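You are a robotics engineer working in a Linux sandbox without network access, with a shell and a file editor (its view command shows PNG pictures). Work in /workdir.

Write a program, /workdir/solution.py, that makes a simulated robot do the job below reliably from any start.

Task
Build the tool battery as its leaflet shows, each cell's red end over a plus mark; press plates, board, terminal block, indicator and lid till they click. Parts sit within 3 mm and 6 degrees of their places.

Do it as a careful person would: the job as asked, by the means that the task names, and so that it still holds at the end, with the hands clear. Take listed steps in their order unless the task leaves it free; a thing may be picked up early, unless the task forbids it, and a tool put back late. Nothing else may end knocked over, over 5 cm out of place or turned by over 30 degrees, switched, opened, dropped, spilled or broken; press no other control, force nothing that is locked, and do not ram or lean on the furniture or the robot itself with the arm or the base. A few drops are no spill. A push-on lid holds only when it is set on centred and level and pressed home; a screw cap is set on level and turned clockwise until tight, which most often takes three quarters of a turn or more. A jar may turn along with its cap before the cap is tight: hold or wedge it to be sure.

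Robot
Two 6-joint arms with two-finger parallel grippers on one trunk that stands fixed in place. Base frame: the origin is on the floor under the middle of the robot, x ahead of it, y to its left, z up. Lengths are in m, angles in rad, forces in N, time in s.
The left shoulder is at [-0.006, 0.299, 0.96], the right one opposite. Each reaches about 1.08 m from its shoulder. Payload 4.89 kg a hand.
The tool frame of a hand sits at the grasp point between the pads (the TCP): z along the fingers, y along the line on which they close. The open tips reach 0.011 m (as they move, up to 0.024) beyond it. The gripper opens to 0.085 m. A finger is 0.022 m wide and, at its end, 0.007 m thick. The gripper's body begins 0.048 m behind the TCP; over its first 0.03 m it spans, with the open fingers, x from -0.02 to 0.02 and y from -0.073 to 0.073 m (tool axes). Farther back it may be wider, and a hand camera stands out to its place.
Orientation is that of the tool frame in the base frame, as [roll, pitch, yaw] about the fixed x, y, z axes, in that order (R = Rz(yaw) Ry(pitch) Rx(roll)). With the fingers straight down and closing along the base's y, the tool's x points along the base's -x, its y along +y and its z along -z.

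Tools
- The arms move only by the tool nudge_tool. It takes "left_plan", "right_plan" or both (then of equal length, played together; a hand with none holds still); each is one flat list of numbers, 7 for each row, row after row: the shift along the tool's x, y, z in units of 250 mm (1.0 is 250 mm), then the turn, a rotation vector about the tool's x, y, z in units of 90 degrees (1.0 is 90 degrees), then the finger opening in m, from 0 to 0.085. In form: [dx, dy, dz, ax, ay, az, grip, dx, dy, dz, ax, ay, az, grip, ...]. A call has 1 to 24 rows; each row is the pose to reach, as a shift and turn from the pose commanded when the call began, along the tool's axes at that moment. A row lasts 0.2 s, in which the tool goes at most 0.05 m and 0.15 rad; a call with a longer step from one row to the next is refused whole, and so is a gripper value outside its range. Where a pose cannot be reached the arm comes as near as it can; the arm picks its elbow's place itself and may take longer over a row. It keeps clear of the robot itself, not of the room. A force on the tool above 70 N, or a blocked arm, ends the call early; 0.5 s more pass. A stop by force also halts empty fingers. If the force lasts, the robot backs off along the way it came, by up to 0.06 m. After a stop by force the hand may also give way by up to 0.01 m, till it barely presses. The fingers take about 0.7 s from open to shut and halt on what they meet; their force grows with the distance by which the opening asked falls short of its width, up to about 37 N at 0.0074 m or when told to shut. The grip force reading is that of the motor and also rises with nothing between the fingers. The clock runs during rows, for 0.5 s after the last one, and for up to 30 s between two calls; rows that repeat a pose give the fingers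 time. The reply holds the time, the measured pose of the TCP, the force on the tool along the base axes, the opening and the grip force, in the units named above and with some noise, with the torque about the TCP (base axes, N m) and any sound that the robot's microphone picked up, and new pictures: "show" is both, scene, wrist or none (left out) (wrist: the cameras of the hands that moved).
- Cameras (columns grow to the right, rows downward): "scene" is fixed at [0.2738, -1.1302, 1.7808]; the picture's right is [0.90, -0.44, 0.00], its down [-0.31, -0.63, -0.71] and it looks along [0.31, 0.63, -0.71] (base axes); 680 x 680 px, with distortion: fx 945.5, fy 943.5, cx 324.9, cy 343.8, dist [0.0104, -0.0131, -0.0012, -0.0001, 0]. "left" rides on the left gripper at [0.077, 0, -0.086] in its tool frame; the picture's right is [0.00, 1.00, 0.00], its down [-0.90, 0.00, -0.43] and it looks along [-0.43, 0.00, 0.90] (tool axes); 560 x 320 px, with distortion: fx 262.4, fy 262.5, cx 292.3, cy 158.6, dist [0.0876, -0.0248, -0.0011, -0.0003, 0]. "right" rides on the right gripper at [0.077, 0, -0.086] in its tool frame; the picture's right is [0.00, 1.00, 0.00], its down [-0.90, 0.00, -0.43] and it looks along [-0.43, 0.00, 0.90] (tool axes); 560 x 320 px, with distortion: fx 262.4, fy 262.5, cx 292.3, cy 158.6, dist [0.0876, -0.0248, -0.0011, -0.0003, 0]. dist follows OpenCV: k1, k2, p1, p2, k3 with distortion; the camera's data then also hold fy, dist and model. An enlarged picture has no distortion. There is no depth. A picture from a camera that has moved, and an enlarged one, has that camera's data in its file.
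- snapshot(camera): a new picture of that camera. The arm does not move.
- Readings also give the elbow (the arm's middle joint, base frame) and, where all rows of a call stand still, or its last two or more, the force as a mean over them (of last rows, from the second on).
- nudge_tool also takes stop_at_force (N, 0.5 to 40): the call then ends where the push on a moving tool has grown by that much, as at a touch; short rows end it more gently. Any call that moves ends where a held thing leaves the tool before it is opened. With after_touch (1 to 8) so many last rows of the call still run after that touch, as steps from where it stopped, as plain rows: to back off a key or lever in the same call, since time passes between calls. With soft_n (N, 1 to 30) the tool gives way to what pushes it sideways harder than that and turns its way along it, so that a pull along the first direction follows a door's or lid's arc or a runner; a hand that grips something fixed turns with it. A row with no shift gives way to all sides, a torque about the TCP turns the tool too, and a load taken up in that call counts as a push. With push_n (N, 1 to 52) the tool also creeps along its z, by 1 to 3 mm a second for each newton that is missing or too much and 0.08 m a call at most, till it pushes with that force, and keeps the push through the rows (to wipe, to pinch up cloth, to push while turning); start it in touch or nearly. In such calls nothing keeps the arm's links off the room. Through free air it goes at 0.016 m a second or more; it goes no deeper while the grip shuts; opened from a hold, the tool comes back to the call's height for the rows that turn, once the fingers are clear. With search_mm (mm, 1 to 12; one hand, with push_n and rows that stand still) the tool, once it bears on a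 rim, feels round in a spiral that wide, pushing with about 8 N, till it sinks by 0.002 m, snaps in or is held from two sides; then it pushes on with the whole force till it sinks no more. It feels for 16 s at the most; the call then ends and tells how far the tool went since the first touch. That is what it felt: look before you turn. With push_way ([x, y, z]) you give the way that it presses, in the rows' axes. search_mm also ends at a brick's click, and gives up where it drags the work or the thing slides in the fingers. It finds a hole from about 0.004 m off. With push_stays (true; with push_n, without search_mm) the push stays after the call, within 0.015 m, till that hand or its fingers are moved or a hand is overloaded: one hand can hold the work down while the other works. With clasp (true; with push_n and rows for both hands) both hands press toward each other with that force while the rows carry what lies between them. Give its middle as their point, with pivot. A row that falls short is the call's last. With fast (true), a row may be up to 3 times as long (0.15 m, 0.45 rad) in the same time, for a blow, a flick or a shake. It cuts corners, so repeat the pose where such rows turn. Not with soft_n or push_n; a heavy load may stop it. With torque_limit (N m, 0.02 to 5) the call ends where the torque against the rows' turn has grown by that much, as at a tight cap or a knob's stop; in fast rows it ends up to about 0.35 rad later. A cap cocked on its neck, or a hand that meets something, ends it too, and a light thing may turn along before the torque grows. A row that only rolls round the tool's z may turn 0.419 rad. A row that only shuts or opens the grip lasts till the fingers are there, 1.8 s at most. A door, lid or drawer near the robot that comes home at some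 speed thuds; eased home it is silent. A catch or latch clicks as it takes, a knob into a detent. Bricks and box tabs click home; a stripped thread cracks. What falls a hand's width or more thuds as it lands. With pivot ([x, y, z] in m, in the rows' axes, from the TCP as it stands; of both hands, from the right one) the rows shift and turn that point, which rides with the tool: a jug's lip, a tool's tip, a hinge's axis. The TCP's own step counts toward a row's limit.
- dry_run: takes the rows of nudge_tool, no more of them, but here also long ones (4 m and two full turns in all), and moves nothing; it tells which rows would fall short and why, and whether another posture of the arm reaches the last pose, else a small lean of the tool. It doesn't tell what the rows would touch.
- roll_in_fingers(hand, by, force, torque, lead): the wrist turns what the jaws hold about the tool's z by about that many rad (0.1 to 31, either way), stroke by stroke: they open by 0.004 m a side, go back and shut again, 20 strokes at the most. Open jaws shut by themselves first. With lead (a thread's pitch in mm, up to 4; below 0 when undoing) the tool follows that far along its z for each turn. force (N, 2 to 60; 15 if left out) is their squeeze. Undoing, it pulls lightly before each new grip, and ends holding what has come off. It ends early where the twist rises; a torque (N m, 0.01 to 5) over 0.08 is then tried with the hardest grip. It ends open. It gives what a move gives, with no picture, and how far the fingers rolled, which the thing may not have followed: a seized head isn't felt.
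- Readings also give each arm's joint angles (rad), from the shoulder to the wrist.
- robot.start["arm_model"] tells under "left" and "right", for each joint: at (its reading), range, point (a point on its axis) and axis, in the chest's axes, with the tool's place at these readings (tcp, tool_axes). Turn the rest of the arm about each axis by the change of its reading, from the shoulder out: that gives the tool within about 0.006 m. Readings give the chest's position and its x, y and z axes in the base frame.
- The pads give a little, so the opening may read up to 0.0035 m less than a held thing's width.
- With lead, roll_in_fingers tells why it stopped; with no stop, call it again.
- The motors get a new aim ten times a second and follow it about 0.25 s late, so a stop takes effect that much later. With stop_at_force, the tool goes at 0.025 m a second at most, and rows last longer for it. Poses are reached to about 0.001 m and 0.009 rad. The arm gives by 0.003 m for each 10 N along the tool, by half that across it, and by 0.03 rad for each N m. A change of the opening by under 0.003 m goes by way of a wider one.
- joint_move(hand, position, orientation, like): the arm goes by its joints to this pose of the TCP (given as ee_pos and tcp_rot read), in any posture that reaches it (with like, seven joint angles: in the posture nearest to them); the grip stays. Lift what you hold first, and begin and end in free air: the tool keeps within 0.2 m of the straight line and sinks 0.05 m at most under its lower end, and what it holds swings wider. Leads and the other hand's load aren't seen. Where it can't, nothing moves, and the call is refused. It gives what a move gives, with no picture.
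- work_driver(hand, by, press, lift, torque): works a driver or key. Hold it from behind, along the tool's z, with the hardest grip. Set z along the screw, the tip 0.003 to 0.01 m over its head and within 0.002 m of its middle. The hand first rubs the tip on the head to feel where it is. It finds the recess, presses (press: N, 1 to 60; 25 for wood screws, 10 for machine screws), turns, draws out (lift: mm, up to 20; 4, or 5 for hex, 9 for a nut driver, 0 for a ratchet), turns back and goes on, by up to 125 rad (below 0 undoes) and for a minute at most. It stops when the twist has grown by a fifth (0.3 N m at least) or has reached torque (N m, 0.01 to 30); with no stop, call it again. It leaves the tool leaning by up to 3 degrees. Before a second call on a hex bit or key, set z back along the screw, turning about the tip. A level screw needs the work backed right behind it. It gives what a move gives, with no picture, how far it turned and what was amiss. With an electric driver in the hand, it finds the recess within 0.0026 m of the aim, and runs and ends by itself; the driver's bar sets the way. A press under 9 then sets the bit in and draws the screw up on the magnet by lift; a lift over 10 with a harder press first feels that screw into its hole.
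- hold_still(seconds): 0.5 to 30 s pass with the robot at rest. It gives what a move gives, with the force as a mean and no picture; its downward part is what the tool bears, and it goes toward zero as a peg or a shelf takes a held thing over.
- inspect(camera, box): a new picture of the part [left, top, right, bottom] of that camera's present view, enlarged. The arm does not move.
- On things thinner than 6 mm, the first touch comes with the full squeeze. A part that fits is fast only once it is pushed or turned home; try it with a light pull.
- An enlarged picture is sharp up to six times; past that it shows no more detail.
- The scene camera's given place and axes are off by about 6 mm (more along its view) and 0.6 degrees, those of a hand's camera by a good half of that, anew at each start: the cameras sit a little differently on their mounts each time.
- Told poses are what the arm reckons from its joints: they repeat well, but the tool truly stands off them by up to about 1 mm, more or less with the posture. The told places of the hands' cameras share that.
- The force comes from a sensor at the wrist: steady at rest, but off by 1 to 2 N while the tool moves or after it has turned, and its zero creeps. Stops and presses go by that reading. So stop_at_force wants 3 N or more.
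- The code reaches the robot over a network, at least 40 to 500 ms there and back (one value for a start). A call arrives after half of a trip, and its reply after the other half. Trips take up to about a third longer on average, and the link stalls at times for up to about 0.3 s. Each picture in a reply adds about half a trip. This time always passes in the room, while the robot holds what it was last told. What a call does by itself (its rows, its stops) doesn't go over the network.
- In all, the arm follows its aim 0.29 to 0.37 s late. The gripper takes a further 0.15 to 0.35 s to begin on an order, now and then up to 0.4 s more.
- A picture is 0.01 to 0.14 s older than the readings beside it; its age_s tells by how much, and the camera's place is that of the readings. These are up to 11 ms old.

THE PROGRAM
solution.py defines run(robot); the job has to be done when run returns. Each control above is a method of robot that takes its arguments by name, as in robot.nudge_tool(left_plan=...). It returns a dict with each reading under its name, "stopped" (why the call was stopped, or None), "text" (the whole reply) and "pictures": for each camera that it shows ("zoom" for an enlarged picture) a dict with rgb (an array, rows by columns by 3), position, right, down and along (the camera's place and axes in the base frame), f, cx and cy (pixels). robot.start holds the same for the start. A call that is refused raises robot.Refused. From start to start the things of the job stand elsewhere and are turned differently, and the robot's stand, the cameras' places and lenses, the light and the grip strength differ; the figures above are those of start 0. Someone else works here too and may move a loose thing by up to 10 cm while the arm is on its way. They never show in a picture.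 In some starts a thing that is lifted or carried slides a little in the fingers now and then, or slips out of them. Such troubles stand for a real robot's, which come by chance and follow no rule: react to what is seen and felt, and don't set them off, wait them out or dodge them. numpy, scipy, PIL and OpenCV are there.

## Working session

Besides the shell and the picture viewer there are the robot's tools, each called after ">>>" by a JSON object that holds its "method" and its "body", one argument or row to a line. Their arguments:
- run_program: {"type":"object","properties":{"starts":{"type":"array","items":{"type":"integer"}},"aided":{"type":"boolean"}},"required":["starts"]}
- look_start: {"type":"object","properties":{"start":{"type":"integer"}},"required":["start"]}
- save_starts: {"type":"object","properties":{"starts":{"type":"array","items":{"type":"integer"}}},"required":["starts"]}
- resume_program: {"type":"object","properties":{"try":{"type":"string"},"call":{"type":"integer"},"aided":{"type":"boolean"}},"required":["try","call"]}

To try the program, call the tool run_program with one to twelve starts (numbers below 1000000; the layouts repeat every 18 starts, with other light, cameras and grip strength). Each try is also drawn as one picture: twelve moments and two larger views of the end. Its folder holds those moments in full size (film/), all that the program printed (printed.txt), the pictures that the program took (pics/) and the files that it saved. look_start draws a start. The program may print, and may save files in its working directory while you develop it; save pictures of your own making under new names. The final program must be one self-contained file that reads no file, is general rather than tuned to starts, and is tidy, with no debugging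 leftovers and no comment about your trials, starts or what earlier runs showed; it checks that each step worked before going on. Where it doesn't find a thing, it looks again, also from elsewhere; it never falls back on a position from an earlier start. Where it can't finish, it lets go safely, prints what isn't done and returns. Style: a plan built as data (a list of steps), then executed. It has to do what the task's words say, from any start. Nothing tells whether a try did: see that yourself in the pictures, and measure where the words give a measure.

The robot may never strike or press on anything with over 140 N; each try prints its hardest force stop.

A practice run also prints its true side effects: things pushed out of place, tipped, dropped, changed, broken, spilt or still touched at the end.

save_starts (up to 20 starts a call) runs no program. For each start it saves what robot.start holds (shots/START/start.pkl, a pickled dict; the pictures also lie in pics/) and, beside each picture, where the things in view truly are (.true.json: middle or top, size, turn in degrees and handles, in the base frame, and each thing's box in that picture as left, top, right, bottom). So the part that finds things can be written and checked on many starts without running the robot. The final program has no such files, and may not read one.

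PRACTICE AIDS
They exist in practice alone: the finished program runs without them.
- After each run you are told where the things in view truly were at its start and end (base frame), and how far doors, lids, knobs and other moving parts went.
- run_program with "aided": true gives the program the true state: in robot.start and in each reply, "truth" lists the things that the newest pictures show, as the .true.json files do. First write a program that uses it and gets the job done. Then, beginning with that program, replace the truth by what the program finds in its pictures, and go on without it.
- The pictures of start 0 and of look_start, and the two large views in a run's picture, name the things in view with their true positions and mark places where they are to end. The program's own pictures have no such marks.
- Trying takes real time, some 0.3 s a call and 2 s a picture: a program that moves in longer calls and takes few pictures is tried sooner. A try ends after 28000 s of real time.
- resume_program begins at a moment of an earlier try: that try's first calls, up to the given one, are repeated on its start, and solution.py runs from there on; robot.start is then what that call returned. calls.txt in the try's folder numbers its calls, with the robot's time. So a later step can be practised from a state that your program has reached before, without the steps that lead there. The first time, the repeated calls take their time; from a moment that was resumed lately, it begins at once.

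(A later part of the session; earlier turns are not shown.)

```bash
cd /workdir && cat src/p4*.py src/p5*.py
```

```text
# ---------------------------------------------------------------- the arms

class Trouble(Exception):
    """A step did not go as it should."""


GIVE = 0.6 * MM    # how far the arm yields for each newton
HAND_POINTS = box_points(box_array([(-42, 42, -42, 42, -290, -78), (-72, -42, -26, 26, -135, -70),
                                    (58, 108, -22, 22, -128, -76)]), 14 * MM)


@lru_cache(None)
def hand_points(gap):
    return np.vstack([box_points(finger_boxes(gap), 6 * MM), HAND_POINTS])


class Arm:
    ROLL_LIMIT = 2.91

    def __init__(self, robot, side):
        self.robot, self.side, self.reply = robot, side, robot.start
        self.camera, self.lens = Camera(), robot.start['pictures'][side]
        self.aim, self.opening, self.clicks = self.pose, self.gap, 0
        model = robot.start['arm_model'][side]
        points, axes = np.array(model['point']), np.array(model['axis'])
        self.base = points[0] + robot.start['chest position']
        self.offset = (points[6] - points[0]) @ axes[1]
        self.length = sum(norm(np.cross(points[b] - points[a], axes[1])) for a, b in ((1, 3), (3, 4)))
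        self.wrist = abs((points[6] - points[5]) @ axes[5])
        self.hand = abs((model['tcp'] - points[5]) @ axes[6])

    @property
    def pose(self):
        return pose(self.reply[f'{self.side}_ee_pos'],
                    Rotation.from_euler('xyz', self.reply[f'{self.side}_tcp_rot']).as_matrix())

    @property
    def gap(self):
        return float(np.clip(self.reply[f'{self.side}_finger_gap'], 0, 0.085))

    @property
    def force(self):
        return np.array(self.reply[f'{self.side}_ft_force'])

    def wrist_of(self, position, pointing):
        """The axis of the wrist's middle joint, and the end of the forearm from the shoulder."""
        centre = position - self.hand * pointing - self.base
        heading = np.arctan2(centre[1], centre[0]) - np.arcsin(self.offset / max(norm(centre[:2]), 0.2))
        sideways = np.array([-np.sin(heading), np.cos(heading), 0])
        axis = unit(np.cross(pointing, sideways))
        return axis, centre - self.wrist * axis - self.offset * sideways

    def roll(self, T):
        axis = self.wrist_of(T[:3, 3], T[:3, 2])[0]
        return np.arctan2(np.cross(T[:3, 0], axis) @ T[:3, 2], -axis @ T[:3, 0])

    def spare(self, T):
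        """How much farther the arm could stretch."""
        return self.length - norm(self.wrist_of(T[:3, 3], T[:3, 2])[1])

    def reaches(self, T, spare=3 * MM):
        forearm = self.base + self.wrist_of(T[:3, 3], T[:3, 2])[1]
        return self.spare(T) > spare and abs(self.roll(T)) < self.ROLL_LIMIT and forearm[2] > BENCH + 0.115

    def inward(self, point):
        return unit((self.base - point) * [1, 1, 0])

    def drawn_in(self, T, spare=5 * MM):
        """T, shifted toward the shoulder as far as it takes to reach it."""
        while self.spare(T) < spare:
            T = moved(T, self.inward(T[:3, 3]) * MM)
        return T

    def with_roll(self, position, pointing, roll):
        x = -turn(pointing * roll) @ self.wrist_of(position, pointing)[0]
        return pose(position, np.column_stack([x, np.cross(pointing, x), pointing]))

    def finger_tips(self, point, yaw):
        """The tool pose that puts the shut finger tips on a point, turned to a yaw or its opposite."""
        tools = [pose(point + Z * tip_reach(0), turn(Z * a) * [1, -1, -1]) for a in (yaw, yaw + np.pi)]
        return min(tools, key=lambda T: abs(self.roll(T)))

    def between(self, A, B, step):
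        """The rows' poses on the straight way from A to B, with the wrist turned within its range."""
        first, last, distance = self.roll(A), self.roll(B), norm(B[:3, 3] - A[:3, 3])
        count = int(max(distance / step, (abs(last - first) + angle(A[:3, 2], B[:3, 2])) / 0.135)) + 1
        while True:
            poses = [self.with_roll(A[:3, 3] * (1 - k) + B[:3, 3] * k, unit(A[:3, 2] * (1 - k) + B[:3, 2] * k),
                                    first * (1 - k) + last * k) for k in np.linspace(0, 1, count + 1)]
            if all(norm(turn_of(P[:3, :3].T @ Q[:3, :3])) < 0.138 for P, Q in zip(poses, poses[1:])):
                return poses[1:]
            count += 1

    def hear(self, reply):
        self.reply = {**self.reply, **reply}
        self.clicks += any(sound in reply['text'] for sound in ('snap', 'click'))

    def move(self, *goals, opening=None, step=0.04, rest=2, **options):
        """Goes through the poses; tells whether a touch ended the move."""
        self.opening = self.opening if opening is None else float(np.clip(opening, 0, 0.085))
        poses = [P for A, B in zip((self.aim, *goals), goals) for P in self.between(A, B, step)]
        poses += [goals[-1] if goals else self.aim] * rest
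        for first in range(0, len(poses), 24):
            start, batch = self.aim, poses[first:first + 24]
            rows = [[*(D[:3, 3] / 0.25), *(turn_of(D[:3, :3]) / (90 * DEG)), self.opening]
                    for D in (inv(start) @ P for P in batch)]
            self.hear(self.robot.nudge_tool(**{f'{self.side}_plan': np.ravel(rows).tolist()}, **options))
            self.aim, stopped = batch[-1], self.reply['stopped']
            short = self.pose[:3, 3] - self.aim[:3, 3]
            if stopped and 'as much as was asked' in stopped:
                way = unit(self.aim[:3, 3] - start[:3, 3])
                self.aim = moved(self.aim, way * (short @ way))
                return True
            if stopped or norm(short) > 5 * MM + GIVE * options.get('stop_at_force', 0):
                note(' short', start, self.aim, self.pose, np.array(self.reply[self.side + '_joint angles']), extra(self))
                self.aim = self.pose
                raise Trouble(stopped.split(': ')[-1].split(';')[0] if stopped else f'the {self.side} arm fell short')
        if goals and not options:
            self.aim = moved(self.aim, 0.5 * short, 0.3 * turn_of(self.pose[:3, :3] @ self.aim[:3, :3].T))
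        return False

    def arrive(self, *goals, **options):
        """Ends a move with a little drop and twist, since the arm ignores very small changes."""
        T = goals[-1]
        before = self.drawn_in(moved(T, Z * 4 * MM, Z * np.copysign(2 * DEG, self.roll(T))), MM)
        self.move(*goals[:-1], before, T, **options)
        self.aim = pose(self.aim[:3, 3], self.pose[:3, :3])

    def feel(self, T, force=5, step=2.6 * MM):
        return self.move(T, step=step, rest=1, stop_at_force=force)

    def rise(self, height, step=0.02):
        self.move(self.drawn_in(moved(self.aim, Z * height), MM), step=step, rest=1)

    def set_fingers(self, opening):
        self.move(opening=opening, rest=3)

    def look(self, points):
        """An enlarged picture that holds the points."""
        lens, (rows, columns) = self.lens, self.lens['rgb'].shape[:2]
        local = apply(inv(self.pose @ Camera.MOUNT @ self.camera.error), points)
        slopes = np.clip(local[:, :2] / np.maximum(local[:, 2:], 0.02), -1.1, 1.1)
        spread = (slopes ** 2).sum(1, keepdims=True)
        k1, k2 = lens.get('dist', (0, 0))[:2]
        pixels = slopes * (1 + k1 * spread + k2 * spread ** 2) * lens['f'] + [lens['cx'], lens['cy']]
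        low = np.clip(pixels.min(0) - 12, 0, [columns - 90, rows - 60])
        high = np.clip(pixels.max(0) + 12, low + [60, 60], [columns, rows])
        self.hear(self.robot.inspect(camera=self.side, box=[int(v) for v in (*low, *high)]))
        return View(self.reply['pictures']['zoom'], self.camera, self.pose, self.gap)

    def viewpoint(self, point, distance, yaw=0, slope=86 * DEG):
        """A tool pose from which the camera sees a point clear of the fingers, as steeply as is in reach."""
        level = turn(Z * yaw) @ np.diag([-1.0, 1, -1])
        sight = level @ Camera.MOUNT[:3, :3] @ unit([0, -0.22, 1])
        back = level[:, 0] * np.cos(slope) + Z * np.sin(slope)
        for lean in np.arange(0, 1.5, 0.06):
            away = unit(back + lean * self.inward(point))
            axes = turn(swing(sight, -away)) @ level
            T = pose(point + away * distance - axes @ Camera.MOUNT[:3, 3], axes)
            if self.spare(T) > 12 * MM:
                break
        roll = np.clip(self.roll(T), -self.ROLL_LIMIT, self.ROLL_LIMIT)
        return self.drawn_in(self.with_roll(T[:3, 3], T[:3, 2], roll))


# ---------------------------------------------------------------- the plan

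@dataclass(frozen=True, eq=False)
class Step:
    """One part to set in. Heights are measured up from its seat."""
    name: str
    shape: Shape
    base: Shape           # the part that it is lined up with
    seat: np.ndarray      # its pose on that part
    entry: float          # where it first meets what guides it
    press: tuple          # the point of it that a finger tip may press, in millimetres
    clicks: bool = False


def cell_steps(layer, height, entry):
    """Five cells; the plus marks lie at the red plate in the first, third and fifth trough."""
    return [Step(f'{layer} cell {slot + 3}', CELL, SHELL, at(22 * slot, 0, height, 90 if slot % 2 else -90), entry, (0, 0, 9))
            for slot in range(-2, 3)]


PLAN = [
    Step('red plate', RED_PLATE, SHELL, at(0, -35.3, 3.8), 19 * MM, (0, 0, 39), clicks=True),
    Step('blue plate', BLUE_PLATE, SHELL, at(0, 35.3, 3.8, 180), 19 * MM, (0, 0, 39), clicks=True),
    *cell_steps('lower', 12.8, 39 * MM),
    Step('spacer', SPACER, SHELL, at(0, 0, 17), 26 * MM, (0, 0, 7)),
    *cell_steps('upper', 33.4, 18.5 * MM),
    Step('cover', COVER, SHELL, at(0, 0, 38.2), 6 * MM, (-7, 0, 8)),
    Step('board', BOARD, COVER, at(-7, 0, 8), 9.5 * MM, (-2, 0, 15), clicks=True),
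    Step('catch', CATCH, COVER, at(45, 0, 8), 9.5 * MM, (0, 0, 25)),
    Step('terminal block', TERMINAL, BOARD, at(22, 0, 2), 5 * MM, (0, 0, 26), clicks=True),
    Step('indicator', INDICATOR, BOARD, at(-26, 0, 2), 5 * MM, (0, 0, 19), clicks=True),
    Step('lid', LID, SHELL, at(0, 0, 22.5), 24 * MM, (-9, 0, 43), clicks=True),
]


def pad_dip(lean):
    """How far the rounded corner of a leaning pad dips below the middle of its tip."""
    return (6.5 * abs(np.sin(lean)) + 4.5 * (1 - abs(np.cos(lean)))) * MM


@dataclass(frozen=True, eq=False)
class Grip:
    """A way to hold a part: the point between the finger tips, and the axis and width that they span."""
    tips: np.ndarray
    across: np.ndarray
    width: float
    cost: float

    @property
    def flat(self):
        return self.across is Z

    def pointing(self, side, lean):
        return turn(side * self.across * lean) @ (Y if self.flat else -Z)

    def tool(self, side, lean):
        """The tool's pose on the part, leaning about the line on which the fingers close."""
        y, z = side * self.across, self.pointing(side, lean)
        tips = self.tips if self.flat else self.tips + Z * pad_dip(lean)
        return pose(tips - z * tip_reach(self.width), np.column_stack([np.cross(y, z), y, z]))


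def grip(x, y, z, across, width, cost=0):
    return Grip(np.array([x, y, z]) * MM, across, width * MM, cost)


def block_grips(shape, *heights):
    return [grip(0, 0, z, axis, shape.size @ axis / MM, cost + abs(z - heights[0]) / 4)
            for axis, cost in ((X, 0), (Y, 0.6)) for z in heights]


PLATE_GRIPS = [grip(x, 0, 24, Y, 4, abs(x) / 10) for x in (0, -12, 12, -24, 24, -36, 36)]
FLAT_GRIPS = [grip(x, 0, 19.5, Z, 39, abs(x) / 5) for x in (0, -20, 20, -42, 42)] + [grip(0, 0, 9, Y, 4, 4)]
GRIPS = {
    RED_PLATE: PLATE_GRIPS,
    BLUE_PLATE: PLATE_GRIPS,
    CELL: [grip(x, 0, z, Y, 18, abs(x) / 4 + 6.5 + z) for x in (0, -12, 12) for z in (-6.5, -3)],
    SPACER: [grip(0, 0, 8.8, X, 25)],
    COVER: [grip(x, 0, 9.6, Y, 52, abs(x) / 8) for x in (0, -18, 15)],
    BOARD: [grip(-2, 0, 5, Y, 22)],
    CATCH: block_grips(CATCH, 11, 14),
    INDICATOR: block_grips(INDICATOR, 7, 10),
    TERMINAL: block_grips(TERMINAL, 12, 15),
    LID: [grip(1, 0, 44.6, Y, 50)],
}
# Further grips, good enough to bring a part nearer or to stand it up.
ROUGH_GRIPS = {
    RED_PLATE: FLAT_GRIPS,
    BLUE_PLATE: FLAT_GRIPS,
    CELL: [grip(x, 0, -3, Y, 18, 5) for x in (-26, 26)] + [grip(0, y, -3, X, 65, 4 + abs(y)) for y in (0, -5, 5)]
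    + [grip(0, 0, 1.5, Y, 18, 30), grip(0, 0, 4.5, Y, 16, 60)],
    SPACER: [grip(x, 0, 2, Y, 65, abs(x) / 15) for x in (0, -22, 22, -33, 33, -42, 42)]
    + [grip(0, y, 8.8, X, 25, 1 + abs(y) / 10) for y in (-16, 16)],
    COVER: [grip(-28, 0, 9.6, Y, 52, 4)] + [grip(-43.7, 0, 9.6, X, 2.6, 6)],
    BOARD: [grip(-2, 0, 7.5, X, 21.4, 3)],
    CATCH: block_grips(CATCH, 2.5),
    INDICATOR: block_grips(INDICATOR, 2.5),
    TERMINAL: block_grips(TERMINAL, 2.5),
    LID: [grip(x, 0, 44.6, Y, 50, 1) for x in (-9, 19)] + [grip(5, y, 44.2, X, 59, 5) for y in (-15, 15)]
    + [grip(x, y, 14, Y, 3, 9 + abs(x) / 10) for x in (0, -20, 20) for y in (-40.5, 40.5)],
}
```

```bash
cd /workdir && cat src/p6*.py
```

```text
# ---------------------------------------------------------------- what lies where

@dataclass(eq=False)
class Part:
    shape: Shape
    pose: np.ndarray
    sure: bool = True      # whether it has been seen well enough to be gripped
    built: bool = False
    members: tuple = ()    # of the pack as a whole

    @property
    def middle(self):
        return apply(self.pose, self.shape.middle)

    @property
    def corners(self):
        return apply(self.pose, self.shape.corners)

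    @property
    def skin(self):
        return apply(self.pose, self.shape.skin)

    @property
    def top(self):
        return self.corners[:, 2].max()

    @property
    def bottom(self):
        return self.corners[:, 2].min()

    def shift(self, T):
        for member in self.members:
            member.pose = T @ inv(self.pose) @ member.pose
        self.pose = T


STOCK = {LEAFLET: 1, SHELL: 1, LID: 1, COVER: 1, RED_PLATE: 1, BLUE_PLATE: 1, SPACER: 1, BOARD: 1,
         CELL: 10, CATCH: 1, TERMINAL: 1, INDICATOR: 1}
PLATES, BLOCKS = (RED_PLATE, BLUE_PLATE), (CATCH, INDICATOR, TERMINAL)
STAND_SEATS = [at(0, y, 5, yaw) @ way for way in (np.eye(4), *(pose([-19.5 * MM * k, 0, 56 * MM], turn(Y * k * 90 * DEG)) for k in (1, -1)))
               for y in (-20, 20) for yaw in (0, 180)]


def laid_out(shape):
    """How a part lies before anyone has touched it."""
    height = {RED_PLATE: STAND_HEIGHT, BLUE_PLATE: STAND_HEIGHT, CELL: RACK_HEIGHT}.get(shape, 0)
    return LEAFLET_REST if shape is LEAFLET else pose(Z * height)


def rests_of(shape, height=0):
    """The ways in which a part may lie on something level."""
    spins = {CELL: (), RED_PLATE: (X, -X), BLUE_PLATE: (X, -X), SPACER: (2 * X,), COVER: (2 * X,), BOARD: (2 * X,)}
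    poses = [pose(axes=turn(spin * 90 * DEG)) for spin in (0 * X, *spins.get(shape, (X, Y, -X, -Y, 2 * X)))]
    return [moved(T, Z * (height - Part(shape, T).bottom)) for T in poses]


def quarter_turns(shape, T):
    """How often a part has to be tipped before it is upright; a flat plate is first stood on its end."""
    return 2 if shape in PLATES and abs(T[2, 1]) > 0.7 else int(T[2, 2] < 0.7) + int(T[2, 2] < -0.7)


def top_edge_up(shape, T, views, screens):
    """A plate's pose or the same turned end for end, whichever has the copper bridges where they are seen."""
    gaps = np.array(list(product((-34, -32, 10, 12), [2], (8, 10, 29, 31)))) * MM
    gaps, bridges, evidence = apply(T, gaps), apply(T, gaps * [-1, 1, 1]), 0
    for view in views:
        if unit(view.eye - T[:3, 3]) @ T[:3, 1] > 0.15:
            tints = sample(view.colours(), view.project(np.stack([gaps, bridges])))[..., 1:] @ PAINT[shape.key][1:]
            evidence += (tints[0] - tints[1]) @ (view.shows(gaps, screens) & view.shows(bridges, screens))
    note('evidence', evidence)
    return T if evidence > -0.3 * T[2, 2] else T @ pose(2 * shape.middle * Z, turn(Y * np.pi))


def room_among(parts, points):
    """How far some points stay from the parts, up to 3 cm."""
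    low, high = points.min(0) - 0.03, points.max(0) + 0.03
    near = [part for part in parts
            if part.shape is LEAFLET or np.maximum(low - part.middle, part.middle - high).max() < part.shape.radius]
    return min([0.03] + [box_distance(apply(inv(part.pose), points), part.shape.bulk) for part in near])


class Bench:
    def __init__(self):
        self.parts, self.height, self.extent = [], BENCH, None
        self.phantoms = []    # what was taken for a part and was none
        self.blocked = []     # tool poses from which a grip has failed

    def part(self, shape):
        for part in self.parts:
            if part.shape is shape:
                return part
        raise Trouble(f'no {shape.name} is in sight')

    @property
    def pack(self):
        return [part for part in self.parts if part.built]

    @property
    def skyline(self):
        return max([self.height + 0.065] + [part.top for part in self.parts if part.shape is not LEAFLET])

    def whole_pack(self, *more):
        shell, members = self.part(SHELL).pose, (*self.pack, *more)
        return Part(Pack([(part.shape, inv(shell) @ part.pose) for part in members]), shell, members=members)

    def screens(self, but=None):
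        """What may hide a part from the camera."""
        return [(part.pose, part.shape.bulk) for part in self.parts if part.sure and (
            but is None or part not in (but, *but.members) and norm(part.middle - but.middle) < 0.15 + 2 * part.shape.radius)]

    def others(self, but):
        return [part for part in self.parts if part is not but]

    def room(self, points, but=None):
        return room_among(self.others(but), points)

    def clearance(self, T, points, but=None):
        """How far some points that ride with T stay from the parts and the bench, which they may come nearer to."""
        points = apply(T, points)
        return min(points[:, 2].min() - self.height + 1.5 * MM, self.room(points, but))

    def clear_above(self, T, opening, least, but=None):
        """The lowest pose on the way up from T, at least so much higher, in which the hand has room to spare."""
        poses = [moved(T, way_out(T) * (least + z)) for z in np.arange(0, 0.05, 4 * MM)]
        return next((P for P in poses if self.clearance(P, hand_points(opening), but) > 5 * MM), poses[-1])

    def is_blocked(self, T):
        return any(norm((T - P)[:3, 3]) < 8 * MM and angle(T[:3, 2], P[:3, 2]) < 10 * DEG and abs(T[:3, 1] @ P[:3, 1]) > 0.98
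                   for P in self.blocked)

    def in_trough(self, shape, T):
        T = inv(self.part(SHELL).pose) @ T
        return shape is CELL and abs(T[0, 0]) < 0.2 and (abs(T[:2, 3]) < (0.05, 0.005)).all()

    def wedged(self, part):
        """Whether a cell lies aslant between the plates, where it jams if it is pulled straight up."""
        return self.in_trough(part.shape, part.pose) and 0.1 < abs(part.pose[2, 0]) < 0.7

    def in_stand(self, shape, T):
        return shape in PLATES and abs(T[2, 1]) < 0.1 and abs(Part(shape, T).bottom - self.height - STAND_HEIGHT) < 2 * MM

    def missing(self, shape):
        return STOCK[shape] - sum(part.shape is shape for part in self.parts)

    def believable(self, shape, fits, views, but=None):
        """The fits, the best first, marked down where a part would be hidden, lie oddly, float or go through something."""
        solid, screens = [part for part in self.others(but) if part.sure], self.screens(but)

        def doubt(fit):
            skin, up = fit.skin, fit.pose[2, :3]
            gap = min(skin[:, 2].min() - self.height, room_among(solid, skin)) / MM
            shown = np.minimum(sum(view.shows(skin[::3], screens) for view in views), 2).mean()
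            twin = min([1] + [norm(part.middle - fit.middle) for part in solid if part.shape is shape or {shape, part.shape} <= {*BLOCKS}])
            return (0.02 * (1 - up[2]) + 0.03 * (abs(up).max() < 1 - 1e-7) + (twin < 0.012) + 0.06 * (twin < 0.03)
                    + np.interp(gap, (-9, -2, 5, 12), (0.2, 0, 0, 0.15)) + np.interp(shown, (0.3, 0.9, 1.4), (0.35, 0.1, 0)))

        return sorted(((score - doubt(Part(shape, T)), T) for score, T in fits), key=lambda fit: -fit[0])

    def raised(self, point, reach, height):
        """Whether anything near a point is tall enough to bear a part at a height."""
        return any(part.top > height - 6 * MM and norm((part.middle - point)[:2]) < part.shape.radius + reach
                   for part in self.parts if part.shape is not LEAFLET)

    def spots(self, shape, height, views):
        """Where the pictures suggest a part of a shape that isn't known yet."""
        return [spot for spot in likely_spots(shape.key, shape.blob, height, views, self.screens())
                if self.extent is None or self.within(spot, 0.15)]

    def find(self, shape, views, rests=None):
        """Adds the missing parts of a shape that the pictures show, as laid out or lying about as in one of the rests."""
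        wanted, screens, found = self.missing(shape), self.screens(), []
        if not wanted:
            return

        def unknown(T):
            known = [part for part in self.parts + self.phantoms if part.shape is shape or part.sure and part.shape in BLOCKS]
            return all(norm(apply(T, shape.middle) - part.middle) > 0.012 for part in known)

        for rest in rests or [moved(laid_out(shape), Z * self.height)]:
            model = Part(shape, rest)
            spots = self.spots(shape, model.middle[2], views)[:wanted + 8]
            if rests and model.bottom > self.height + 3 * MM:
                spots = [spot for spot in spots if self.raised(spot, shape.radius / 2, model.bottom)
                         and sum(view.shows(spot[None])[0] for view in views) > 1][:wanted + 2]
            for spot in spots:
                score, T = find_at(shape, rest, spot, views, screens)
                found += [(score, T)] * unknown(T)
                if wanted == 1 and score > 0.64 and unknown(T):
                    break
        found.sort(key=lambda fit: -fit[0])
        if rests:
            found += [track_freely(shape, T, views, screens) for _, T in found[:wanted + 3]]
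            twins = [(part.pose, grown(part.shape.bulk, 2 * MM)) for part in self.parts if part.shape.key == shape.key]
            for spot in paint_clouds(shape.key, shape.blob, self.height, views, screens, twins)[:wanted + 1]:
                found += find_tilted(shape, spot, views, self.screens(Part(shape, pose(spot))))
            found = self.believable(shape, found, views)
            if found: note('find', shape.name, *[v for f in found[:2] for v in f])
        for score, T in found:
            if self.missing(shape) and score > 0.43 and unknown(T):
                self.parts.append(Part(shape, T, sure=score > 0.56 and not rests and shape not in PLATES))

    def revise(self, views):
        """Finds anew whatever has left its place."""
        for part in [self.whole_pack()] + [part for part in self.parts if not part.built and part.shape is not LEAFLET]:
            screens = self.screens(part)
            showing = [view for view in views if view.shows(part.corners).all()]
            if showing:
                score, T = track(part.shape, part.pose, showing, screens=screens)
                lasting = part.shape not in STOCK
                if lasting and score < 0.45:
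                    score, T = track_far(part.shape, T, views)
                    note('far', part.shape.name, score, inv(part.pose) @ T)
                if score > (0.45 if lasting else 0.38):
                    part.shift(T)
                    part.sure &= lasting or score > 0.5
                elif not lasting:
                    note('gone', part.shape.name, score)
                    self.parts.remove(part)
        for shape in GRIPS:
            heights = (0, 6, 14, 24, 34, 44) if shape is CELL else (0, 10, 22, 36, 48, 60)
            rests = [rest for z in heights for rest in rests_of(shape, self.height + z * MM)[:3 if z else 6]]
            self.find(shape, views, rests + [moved(T, Z * self.height) for T in STAND_SEATS[::4] if shape in PLATES])

    def settle(self, part, views):
        """Finds out from close views just how a part lies; one that they don't bear out is forgotten."""
        shape, screens = part.shape, self.screens(part)
        floors = [self.height] + [part.bottom] * int(part.bottom > self.height + 3 * MM)
        fits = [find_at(shape, rest, part.middle, views, screens)
                for floor in floors for rest in rests_of(shape, floor)]
        starts = [part.pose] + [T for _, T in sorted(fits, key=lambda fit: -fit[0])[:2]]
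        starts += [T @ at(0, 0, 0, 180) for T in starts if shape in PLATES]
        fits += [track_freely(shape, T, views, screens) for T in starts]
        fits = self.believable(shape, fits + find_tilted(shape, part.middle, views, screens), views, part)
        note('settle', shape.name, *[v for f in fits[:3] for v in f])
        if fits[0][0] < 0.46:
            self.parts.remove(part)
            self.phantoms.append(part)
            raise Trouble(f'what looked like the {shape.name} is something else')
        part.pose, part.sure = top_edge_up(shape, fits[0][1], views, screens) if shape in PLATES else fits[0][1], True
        self.parts = [other for other in self.parts if other.sure or room_among([part], other.skin) > MM]

    def take_stock(self):
        """Notes the racks under the cells, the stand under the plates, and the stretch of bench that all this spans."""
        plates, cells = ([part for part in self.parts if part.shape in shapes] for shapes in (PLATES, [CELL]))
        if plates:
            middle = np.mean([apply(plate.pose, Y * 0.02 * (len(plates) < 2) - Z * STAND_HEIGHT) for plate in plates], 0)
            self.parts.append(Part(STAND, pose(middle, plates[0].pose[:3, :3])))
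        while len(cells) > 2:
            inner = min(cells, key=lambda cell: sum(min(norm(cell.middle - other.middle), 0.1) for other in cells))
            self.parts.append(Part(RACK, moved(inner.pose, -Z * RACK_HEIGHT)))
            cells = [cell for cell in cells if norm(cell.middle - inner.middle) > 0.12]
        corners = np.vstack([part.corners for part in self.parts if part.sure and part.shape is not LEAFLET])
        self.extent = np.stack([corners.min(0), corners.max(0)])

    def within(self, points, margin=0.012):
        """Which points lie over the stretch of bench that the parts spanned at first."""
        return ((points > self.extent[0] - margin) & (points < self.extent[1] + margin))[..., :2].all(-1)

    def free_places(self, part, turns):
        """Poses on bare bench or in the plates' stand from which so many quarter turns are left, the best first."""
        shape = part.shape
        if shape in PLATES and turns < 2:
            seats = [self.part(STAND).pose @ seat for seat in STAND_SEATS if quarter_turns(shape, seat) == turns]
            return [T for T in seats if self.room(apply(moved(T, Z * 0.018), shape.skin), part) > 4 * MM]
        step = 3 * MM
        grid = bench_grid(step, self.height)
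        bare = self.within(grid).astype(np.uint8)
        for other in self.parts:
            if other is not part:
                cells = (apply(other.pose, box_points(other.shape.bulk, 1)) - grid[0, 0]) / step
                cv2.fillConvexPoly(bare, cv2.convexHull(np.round(cells[:, 1::-1]).astype(np.int32)), 0)
        room = cv2.distanceTransform(bare, cv2.DIST_L2, 5) * step
        every = 3 if shape.radius > 0.06 else 7
        spots, places = grid[::every, ::every][room[::every, ::every] > 0.025], []
        for rest, yaw in product([T for T in rests_of(shape) if quarter_turns(shape, T) == turns], np.arange(0, 360, 15) * DEG):
            middle = apply(rest, shape.middle)
            T = moved(rest, -middle * [1, 1, 0], Z * yaw, middle)
            cells = (spots[:, None] + apply(T, box_points(shape.bounds, 0.016)) - grid[0, 0]) / step
            margin = sample(room, cells[..., 1::-1]).min(1)
            cost = 0.03 * norm(spots - (part.middle + self.part(SHELL).middle) / 2, axis=1) - np.minimum(margin, 0.025)
            places += [(cost[k], moved(T, spots[k])) for k in np.flatnonzero(margin > 7 * MM)]
        return [T for _, T in sorted(places, key=lambda item: item[0])]


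# ---------------------------------------------------------------- choosing a hold

PLAY = 3.5 * MM    # by how much the fingers open to let go inside the pack
MOST_FALL = {CELL: 19 * MM}
MOST_LEAN = {CELL: 8, RED_PLATE: 48, BLUE_PLATE: 48}


@dataclass(eq=False)
class Hold:
    """The tool's pose on a part, the width held, how wide the fingers come in, and the part's goal."""
    tool: np.ndarray
    width: float
    opening: float
    goal: np.ndarray
    looks: np.ndarray = None    # how the part looked in the fingers, as a pose in the tool frame
    merit: float = 0            # and how well it was seen there

    def matches(self, gap):
        return gap > 1.2 * MM and -3.6 * MM < gap - self.width < 1.8 * MM


def way_out(T):
    """The steepest way up from a tool pose that runs along the pads, for each metre of height."""
    return (Z - T[:3, 1] * T[2, 1]) / (1 - T[2, 1] ** 2)


def workable(arm, T, lift):
    return T[2, 2] < -0.6 and arm.reaches(T) and arm.reaches(moved(T, Z * lift))


def gets_at(tool, width, shape):
    """Whether the part itself leaves the hand room to come to a pose on it."""
    tips = np.outer((1, -1), Y * (width / 2 + 4 * MM)) + Z * tip_reach(width)
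    return (not hidden(apply(tool, tips), apply(tool, -Z), shape.solids).any()
            and box_distance(apply(tool, HAND_POINTS), shape.solids) > 5 * MM)


def holds(arm, bench, part, where, grips, leans):
    """The ways in which the arm can take a part that lies in a pose, the best first."""
    options, up = [], where[2, :3]
    for g, side, lean in product(grips, (1, -1), leans):
        if up @ g.pointing(side, lean) > -0.6 or g.flat and abs(up[1]) < 0.5:
            continue
        tool = g.tool(side, lean)
        if up[2] < 0.7:
            face = Y * np.sign(up[1]) if g.flat else up
            floor = (part.shape.corners @ face).min() + (0.6 if part.shape in PLATES else 2.5) * MM
            lowest = apply(tool, Z * tip_reach(g.width)) @ face - pad_dip(angle(tool[:3, 2], -face))
            tool = moved(tool, face * (floor - lowest if g.flat else max(0, floor - lowest)))
        T = where @ tool
        if workable(arm, T, 12 * MM) and not bench.is_blocked(T) and gets_at(tool, g.width, part.shape):
            options.append((g.cost + angle(T[:3, 2], -Z) / (3 * DEG) + 0.1 * abs(arm.roll(T)), tool, g.width))
    options.sort(key=lambda item: item[0])
    tightest = -1.2 * MM if bench.in_trough(part.shape, where) else 0.3 * MM
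    for play, margin in ((10 * MM, 1.8 * MM), (5 * MM, 0.8 * MM), (3 * MM, tightest)):
        for _, tool, width in options:
            T = where @ tool
            heights = (0, 0.01, 0.02, 0.035) if T[2, 2] > -0.99 else (0,)
            if all(bench.clearance(moved(T, way_out(T) * z), hand_points(width + play), part) > margin for z in heights):
                yield tool, width, width + play


def release_height(bench, part, T, width):
    """How far above T the fingers have to open, for want of room."""
    points = hand_points(width + PLAY)
    return next((z for z in np.arange(0, 0.025, 1.5 * MM) if bench.clearance(moved(T, Z * z), points, part) > 0.8 * MM), 1)


def hold_for_seat(arm, bench, part, where, step, upright=False):
    """A hold by which a part that lies in a pose can go straight to its seat, or None."""
    seat = bench.part(step.base).pose @ step.seat
    seats = [seat, seat @ at(0, 0, 0, 180)][:1 + part.shape.two_way]
    leans = span(0 if upright else MOST_LEAN.get(part.shape, 28), 4) * DEG
    for tool, width, opening in holds(arm, bench, part, where, GRIPS[part.shape], leans):
        for goal in sorted(seats, key=lambda goal: abs(arm.roll(goal @ tool))):
            T = goal @ tool
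            if workable(arm, T, step.entry + 4 * MM) and release_height(bench, part, T, width) <= MOST_FALL.get(part.shape, 0):
                return Hold(tool, width, opening, goal)
    return None


def holds_for_places(arm, bench, part, where, places):
    """For each of the places to which a part can go from a pose, the hold that takes it there."""
    leans = span(48 if where[2, 2] > 0.7 else 180, 4) * DEG
    options = list(islice(holds(arm, bench, part, where, GRIPS[part.shape] + ROUGH_GRIPS[part.shape], leans), 300))
    pointings = np.array([tool[:3, 2] for tool, _, _ in options]).reshape(-1, 3)
    for goal in places:
        leans = np.maximum(pointings @ goal[2, :3], pointings @ where[2, :3])
        tipped = angle(goal[2, :3], where[2, :3]) > 45 * DEG
        for k in np.argsort(leans, kind='stable')[:(leans < -0.6).sum()] if tipped else np.flatnonzero(leans < -0.6)[:120]:
            tool, width, opening = options[k]
            T = goal @ tool
            if workable(arm, T, 0.03) and bench.clearance(T, hand_points(opening), part) > 1.8 * MM:
                yield Hold(tool, width, opening, goal)
                break


def hold_for_detour(arm, builder, bench, part, step):
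    """A hold that takes a part to a free place, from where the builder gets on with it better, or None."""
    turns = quarter_turns(part.shape, part.pose)
    better = bench.free_places(part, max(turns - 1, 0))[:1500]

    def onward(by, where):
        for upright in (True, False):
            near = [T for T in better if not upright or builder.spare(builder.with_roll(T[:3, 3] + Z * 0.08, -Z, 0)) > 0.01]
            for hold in holds_for_places(by, bench, part, where, near):
                if turns > 1 and not upright or hold_for_seat(builder, bench, part, hold.goal, step, upright and turns < 2):
                    return hold
        return None

    hold = onward(arm, part.pose) if arm is builder or part.shape not in PLATES else None
    if hold or not turns:
        return hold
    alike = [T for T in bench.free_places(part, turns) if T[2, :3] @ part.pose[2, :3] > 0.7]
    tried = islice(holds_for_places(arm, bench, part, part.pose, alike[::1 + 4 * (len(alike) > 50)]), 40)
    return next((hold for hold in tried if onward(builder, hold.goal) or hold_for_seat(builder, bench, part, hold.goal, step)), None)


def way_to_shove(arm, bench, part):
    """Where the shut fingers have to stand, and how to shift, to push a part into the open."""
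    fingers, core = hand_points(0), part.middle + 0.93 * (part.skin - part.middle) + Z * 3 * MM
    fixed = [other for other in bench.parts if other.built or other.shape not in GRIPS]
    least = min(bench.room(core, part), MM) - 0.4 * MM
    along = unit(part.pose[:3, np.argmax(part.shape.size * (1 - abs(part.pose[2, :3])))] * [1, 1, 0])
    ways = []
    for way, height in product((turn(Z * a * DEG) @ along for a in range(0, 360, 15)), (1.2 * MM, 9 * MM, 18 * MM)):
        tips, crowded = part.middle + Z * (max(part.bottom, bench.height) + height - part.middle[2]), False
        tools = (arm.finger_tips(tips - way * back, np.arctan2(way[0], -way[1])) for back in np.arange(0.012, 0.2, 3 * MM))
        tool = next(T for T in tools if box_distance(apply(inv(part.pose) @ T, fingers), part.shape.bounds) > 2 * MM)
        for length in np.arange(0, 0.085, 4 * MM) if tips[2] < part.top - 2 * MM else ():
            T, shift = moved(tool, way * length), way * length
            if not workable(arm, T, 0.02) or bench.room(apply(T, fingers), part) < 1.5 * MM or room_among(fixed, core + shift) < least:
                break
            crowded |= bench.room(core + shift, part) < least
            if length > 0.015 and bench.within(core + shift, 0.03).all():
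                room = np.mean([min(room_among(fixed if crowded else bench.others(part), corner[None] + shift), 0.02)
                                for corner in part.corners])
                ways.append((room + 0.05 * length - 0.1 * height - 0.003 * crowded, tool, shift))
    if not ways:
        raise Trouble(f'neither hand can get at the {part.shape.name}')
    return best(ways)[1:]
```

```bash
cd /workdir && sed -n 1,260p src/p7*.py
```

```text
# ---------------------------------------------------------------- the job

SURVEY = [(0.68, -0.58), (0.68, -0.28), (0.68, 0.02), (0.93, 0.02), (0.93, -0.28), (0.93, -0.58)]
# For calibration: the wrist's roll, and where the shell lies in the tool frame.
CALIBRATION = [(-135, 0, 0.075), (-135, 0, 0.2), (-45, 0.07, 0.12), (-45, -0.07, 0.12),
               (45, 0, 0.075), (45, 0, 0.2), (135, 0.06, 0.12), (135, 0, 0.075)]
NUDGES = 1.2 * np.array([(0, 0), (1, 0), (-1, 0), (0, 1), (0, -1), (1, 1), (-1, -1), (1, -1), (-1, 1), (2.2, 0), (-2.2, 0)])
SLOT_NUDGES = sorted(span(3.6, 0.6), key=abs)
MOST_STAGES, MOST_TROUBLES = 30, 14


class Job:
    def __init__(self, robot):
        self.arm, self.helper, self.bench = Arm(robot, 'right'), Arm(robot, 'left'), Bench()
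        self.troubles = Trouble, robot.Refused
        self.sought = self.in_hand = self.pressed = None
        self.sweeps, self.leads = 0, []

    # ------------------------------------------------------------ getting about

    def route(self, arm, T, height, points):
        """Poses that lead to above T, at a height or more, and keep some points of the tool off the leaflet."""
        def pulled(pull):
            ends = [arm.drawn_in(moved(P, Z * max(0, height - P[2, 3]))) for P in (arm.aim, T)]
            return [ends[0], *(moved(P, pull * arm.inward(P[:3, 3])) for P in ends if pull), ends[1]]

        def room(pull):
            poses = [P for A, B in zip(pulled(pull), pulled(pull)[1:]) for P in arm.between(A, B, 0.03)]
            return min(0.01, *(self.bench.clearance(P, points, self.sought) for P in poses))

        return pulled(0 if room(0) == 0.01 else max((0, 0.04, 0.08, 0.12), key=room))

    def travel(self, arm, T, opening=None):
        arm.move(*self.route(arm, T, self.bench.skyline + 0.06, hand_points(0.085)[::3]), T, opening=opening)

    def park(self, arm):
        T = arm.with_roll(arm.base + [0.39, 0, 0.14], -Z, 0)
        if norm(T[:3, 3] - arm.aim[:3, 3]) > 0.01:
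            self.travel(arm, T)

    # ------------------------------------------------------------ looking

    def face(self, point, distance, yaw=0, slope=86):
        """Turns the camera on a point, from farther off where there is no room."""
        for more in np.arange(0, 0.2, 0.03):
            T = self.arm.viewpoint(point, distance + more, yaw * DEG, slope * DEG)
            if self.bench.clearance(T, hand_points(0.085)) > 0.02:
                break
        self.travel(self.arm, T, 0.085)

    def wide_view(self, x, y, distance, yaw, slope):
        self.face(np.array([x, y, self.bench.height]), distance, yaw, slope)
        return self.arm.look(apply(self.arm.pose @ Camera.MOUNT, np.array([[-0.64, -0.54, 1], [0.64, 0.17, 1]])))

    def sweep(self):
        """Pictures of the whole bench, each time from another side."""
        yaw, slope = ((0, 86), (50, 70), (-50, 70), (0, 62))[self.sweeps % 4]
        self.sweeps += 1
        return [self.wide_view(x, y, 0.42, yaw, slope) for x, y in SURVEY]

    def survey(self):
        """Finds the shell, calibrates the camera on it, and then finds the other parts."""
        arm = self.arm
        bench = self.bench = Bench()
        self.park(self.helper)
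        views = self.sweep()
        arm.camera.balance(views)
        bench.find(LEAFLET, views)
        bench.find(SHELL, views)
        shell, close = bench.part(SHELL), []
        for roll, aside, below in CALIBRATION:
            axes = arm.with_roll(shell.middle, -Z, roll * DEG)[:3, :3]
            self.travel(arm, arm.drawn_in(pose(shell.middle - axes @ [0, aside, below], axes), 8 * MM))
            close.append(arm.look(shell.corners))
        shell.pose = calibrate(arm.camera, close, shell.pose)
        merits = [agreement(SHELL, shell.pose, [view])[0][0] for view in close]
        note('calib', np.array(merits), arm.camera.error, shell.pose)
        if min(merits) < 0.45:
            arm.camera.error = np.eye(4)
            raise Trouble('the pictures of the shell do not agree')
        shell.sure, shell.built, bench.height = True, True, shell.pose[2, 3]
        for shape in STOCK:
            bench.find(shape, views)
        bench.take_stock()
        note('found', len(bench.parts), 'unsure', *[p.shape.name for p in bench.parts if not p.sure], 'missing', *[s.name for s in STOCK if bench.missing(s)])
        for view in views: note('survey', view=view, items=[(p.shape, p.pose) for p in bench.parts])

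    def hunt(self, shape, point):
        """Looks round a point from three sides for whatever has left its place; tells whether a shape's parts are all known."""
        views = [self.wide_view(*point[:2], 0.36, yaw, slope) for yaw, slope in ((-80, 68), (0, 75), (80, 68))]
        self.bench.revise(views)
        for view in views: note('hunt', view=view, items=[(p.shape, p.pose) for p in self.bench.parts])
        return not self.bench.missing(shape)

    def seek(self, shape, points):
        """Looks for a part round some points, then over the whole bench, then wherever that gives a hint."""
        bench = self.bench
        if not any(self.hunt(shape, point) for point in points):
            views = self.sweep()
            bench.revise(views)
            hints = bench.spots(shape, bench.height + 0.015, views)[:2]
            if bench.missing(shape) and not any(self.hunt(shape, point) for point in hints):
                bench.phantoms = []

    def circle(self, part):
        """Close pictures of a part from three sides."""
        views = []
        for yaw in (-125, 0, 125):
            self.face(part.middle, 0.17 + part.shape.radius, yaw, 60)
            views.append(self.arm.look(part.middle + (part.shape.radius + 0.01) * np.vstack([np.eye(3), -np.eye(3)])))
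        return views

    def examine(self, part):
        views = self.circle(part)
        try: self.bench.settle(part, views)
        finally:
            for view in views: note('exam', view=view, items=[(part.shape, part.pose)])

    def overlook(self, part, axes, opening):
        arm = self.arm
        self.travel(arm, arm.drawn_in(pose(part.middle - axes @ [0.012, 0, 0.115], axes), 8 * MM), opening)
        return arm.look(part.corners)

    def measure(self, part, *views, reach=3 * MM, twist=2 * DEG):
        """Updates a part's pose from pictures."""
        screens = self.bench.screens(part)
        near = refine(part.shape, part.pose, views, screens=screens)
        score, T = best([(merit(part.shape, near, views, screens=screens)[0], near),
                         track(part.shape, part.pose, views, reach, twist, screens=screens)])
        note(' see', part.shape.name, score, inv(part.pose) @ T, view=views[0], items=[(part.shape, T)])
        if score < 0.42:
            raise Trouble(f'the {part.shape.name} is not where it was')
        part.shift(T)

    # ------------------------------------------------------------ handling

    def seat(self, step):
        return self.bench.part(step.base).pose @ step.seat

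    def off_seat(self, step, part):
        """How far a part lies from a step's seat: sideways, upward, and turned."""
        D = inv(self.seat(step)) @ part.pose
        shift = apply(D, part.shape.middle) - part.shape.middle
        turns = [norm(turn_of(D[:3, :3] @ turn(Z * np.pi * k))) for k in range(1 + part.shape.two_way)]
        return norm(shift[:2]), shift[2], min(turns)

    def in_seat(self, step, part):
        """The cover has less leeway than the rest, since the lid has to go over it."""
        aside, up, turned = self.off_seat(step, part)
        most_aside, most_turned = (1.4, 1.5) if part.shape is COVER else (2.5, 5)
        return aside < most_aside * MM and abs(up) < 2.5 * MM and turned < most_turned * DEG

    def wants_pressing(self, step, part):
        aside, _, turned = self.off_seat(step, part)
        if self.bench.wedged(part):
            return abs(part.pose[2, 0]) < 0.37 or aside < 6 * MM and turned < 45 * DEG
        return aside < 3 * MM and turned < 15 * DEG

    def choose(self, step):
        """The loose part for a step: one that lies on the pack, else one that the wrist can turn only this way round."""
        arm, bench = self.arm, self.bench
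        others = [other for other in PLAN if other.shape is step.shape and other is not step]
        loose = [part for part in bench.parts if part.shape is step.shape and not part.built
                 and not (part.sure and any(self.in_seat(other, part) for other in others))]
        if not loose:
            raise Trouble(f'no {step.shape.name} is in sight')
        flipped = replace(step, seat=step.seat @ at(0, 0, 0, 180))

        def rank(part):
            distance = norm((part.middle - bench.part(SHELL).middle)[:2])
            return (distance > 0.07, part.sure, not hold_for_seat(arm, bench, part, part.pose, step),
                    bool(hold_for_seat(arm, bench, part, part.pose, flipped)), distance)

        return min(loose, key=rank) if loose[1:] else loose[0]

    def take(self, arm, part, hold):
        """Looks at a part once more, grips it and checks the width between the fingers."""
        bench, axes = self.bench, (part.pose @ hold.tool)[:3, :3]
        overhead = arm is self.arm and axes[2, 2] < -0.93
        if not overhead:
            self.face(part.middle, 0.17 + part.shape.radius)
        view = self.overlook(part, axes, hold.opening) if overhead else self.arm.look(part.corners)
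        self.measure(part, view, reach=6 * MM, twist=6 * DEG)
        tool = part.pose @ hold.tool
        clear = min(part.top + 0.016 - apply(tool, hand_points(hold.opening))[:, 2].min(), 0.06)
        above = arm.drawn_in(bench.clear_above(tool, hold.opening, clear, part), 2 * MM)
        if arm is not self.arm:
            self.park(self.arm)
        bench.blocked.append(tool)
        if not overhead:
            self.travel(arm, arm.drawn_in(moved(above, Z * 0.02)), hold.opening)
        arm.arrive(above)
        arm.feel(tool, 5, 4 * MM)
        if norm(arm.pose[:3, 3] - tool[:3, 3]) > 3 * MM:
            raise Trouble(f'something is in the way at the {part.shape.name}')
        arm.set_fingers(0)
        note(' gap', arm.gap * 1e3, arm.force, inv(tool) @ arm.pose)
        if not hold.matches(arm.gap):
            arm.set_fingers(hold.opening)
            raise Trouble(f'the fingers did not get the {part.shape.name}')
        bench.blocked = []
        missed = (inv(part.pose) @ arm.pose - hold.tool)[:3, 3]
        hold.tool = moved(hold.tool, missed * (1 - abs(hold.tool[:3, 1])))
        self.in_hand = arm, hold, part.pose
        part.pose = arm.pose @ inv(hold.tool)

    def size_up(self, part, hold):
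        """Measures a freshly gripped part in the fingers."""
        view = self.arm.look(part.corners)
        score, T = track(part.shape, part.pose, [view], 3 * MM, DEG, screens=self.bench.screens(part))
        score, T = track_held(part.shape, T, view, slid=False)
        looks = track_held(part.shape, T, view, slid=True)[1]
        note(' got', score, inv(part.pose) @ T, inv(T) @ looks, view=view, items=[(part.shape, T), (part.shape, looks)])
        if score < 0.36:
            T = looks = part.pose
        part.pose, hold.tool, hold.looks, hold.merit = T, inv(T) @ view.tool, inv(view.tool) @ looks, score

    def mind_slide(self, part, hold):
        """Looks whether the held part has slid since the last look, and allows for it."""
        view = self.arm.look(apply(self.arm.pose @ inv(hold.tool), part.shape.corners))
        before = view.tool @ hold.looks
        score, now = track_held(part.shape, before, view, slid=True)
        gain = (agreement(part.shape, now, [view])[0] - agreement(part.shape, before, [view])[0])[0]
        note(' hand' if gain < 0.12 else ' slid', score, 'gain', gain, inv(before) @ now, view=view, items=[(part.shape, before), (part.shape, now)])
        if score < min(0.36, hold.merit - 0.15):
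            raise Trouble(f'the {part.shape.name} has slid too far in the fingers')
        slid = gain > 0.12 and score > 0.36
        if slid:
            hold.tool, hold.looks = hold.tool @ hold.looks @ inv(now) @ view.tool, inv(view.tool) @ now
        part.pose = view.tool @ inv(hold.tool)
        return slid

    def carry(self, arm, part, hold, T):
        """Lifts the held part just clear of what lies on its way, and brings the tool to T from above."""
        points = np.vstack([hand_points(hold.opening)[::3], apply(inv(hold.tool), part.shape.corners)])
        poses = [arm.aim, *arm.between(arm.aim, T, 0.02)]
        hang = max(-(points @ P[2, :3]).min() for P in poses)
        tops = [other.top for other in self.bench.parts if other is not part and other.shape is not LEAFLET
                and min(norm(P[:2, 3] - other.middle[:2]) for P in poses) < other.shape.radius + part.shape.radius + 0.03]
        height = max(T[2, 3], max([self.bench.height + 0.02, part.bottom, *tops]) + 0.012 + hang)
        arm.move(arm.drawn_in(moved(arm.aim, Z * 12 * MM), MM), step=6 * MM, rest=0)
        arm.move(*self.route(arm, T, height, points), arm.drawn_in(T, 2 * MM), step=0.025)
        part.pose = arm.pose @ inv(hold.tool)

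    def let_go(self, arm, part, hold, play):
        part.pose, self.in_hand = hold.goal, None
        arm.set_fingers(hold.width + play)
        arm.rise(0.03, 0.015)

    def set_down(self, arm, part, hold):
        """Sets the held part down at its hold's goal; a plate has to find its slot in the stand."""
        self.carry(arm, part, hold, moved(hold.goal @ hold.tool, Z * 0.028))
        slotted = self.bench.in_stand(part.shape, hold.goal)
        for nudge in SLOT_NUDGES:
            tool = hold.goal @ at(0, nudge, 0) @ hold.tool
            arm.arrive(moved(tool, Z * 0.015))
            arm.feel(moved(tool, -Z * 3 * MM), 3, 3 * MM)
            note(' down', nudge, moved(np.eye(4), (arm.pose - tool)[:3, 3]), arm.force)
            if not slotted or arm.pose[2, 3] - tool[2, 3] < 5 * MM:
                return self.let_go(arm, part, hold, hold.opening - hold.width)
```

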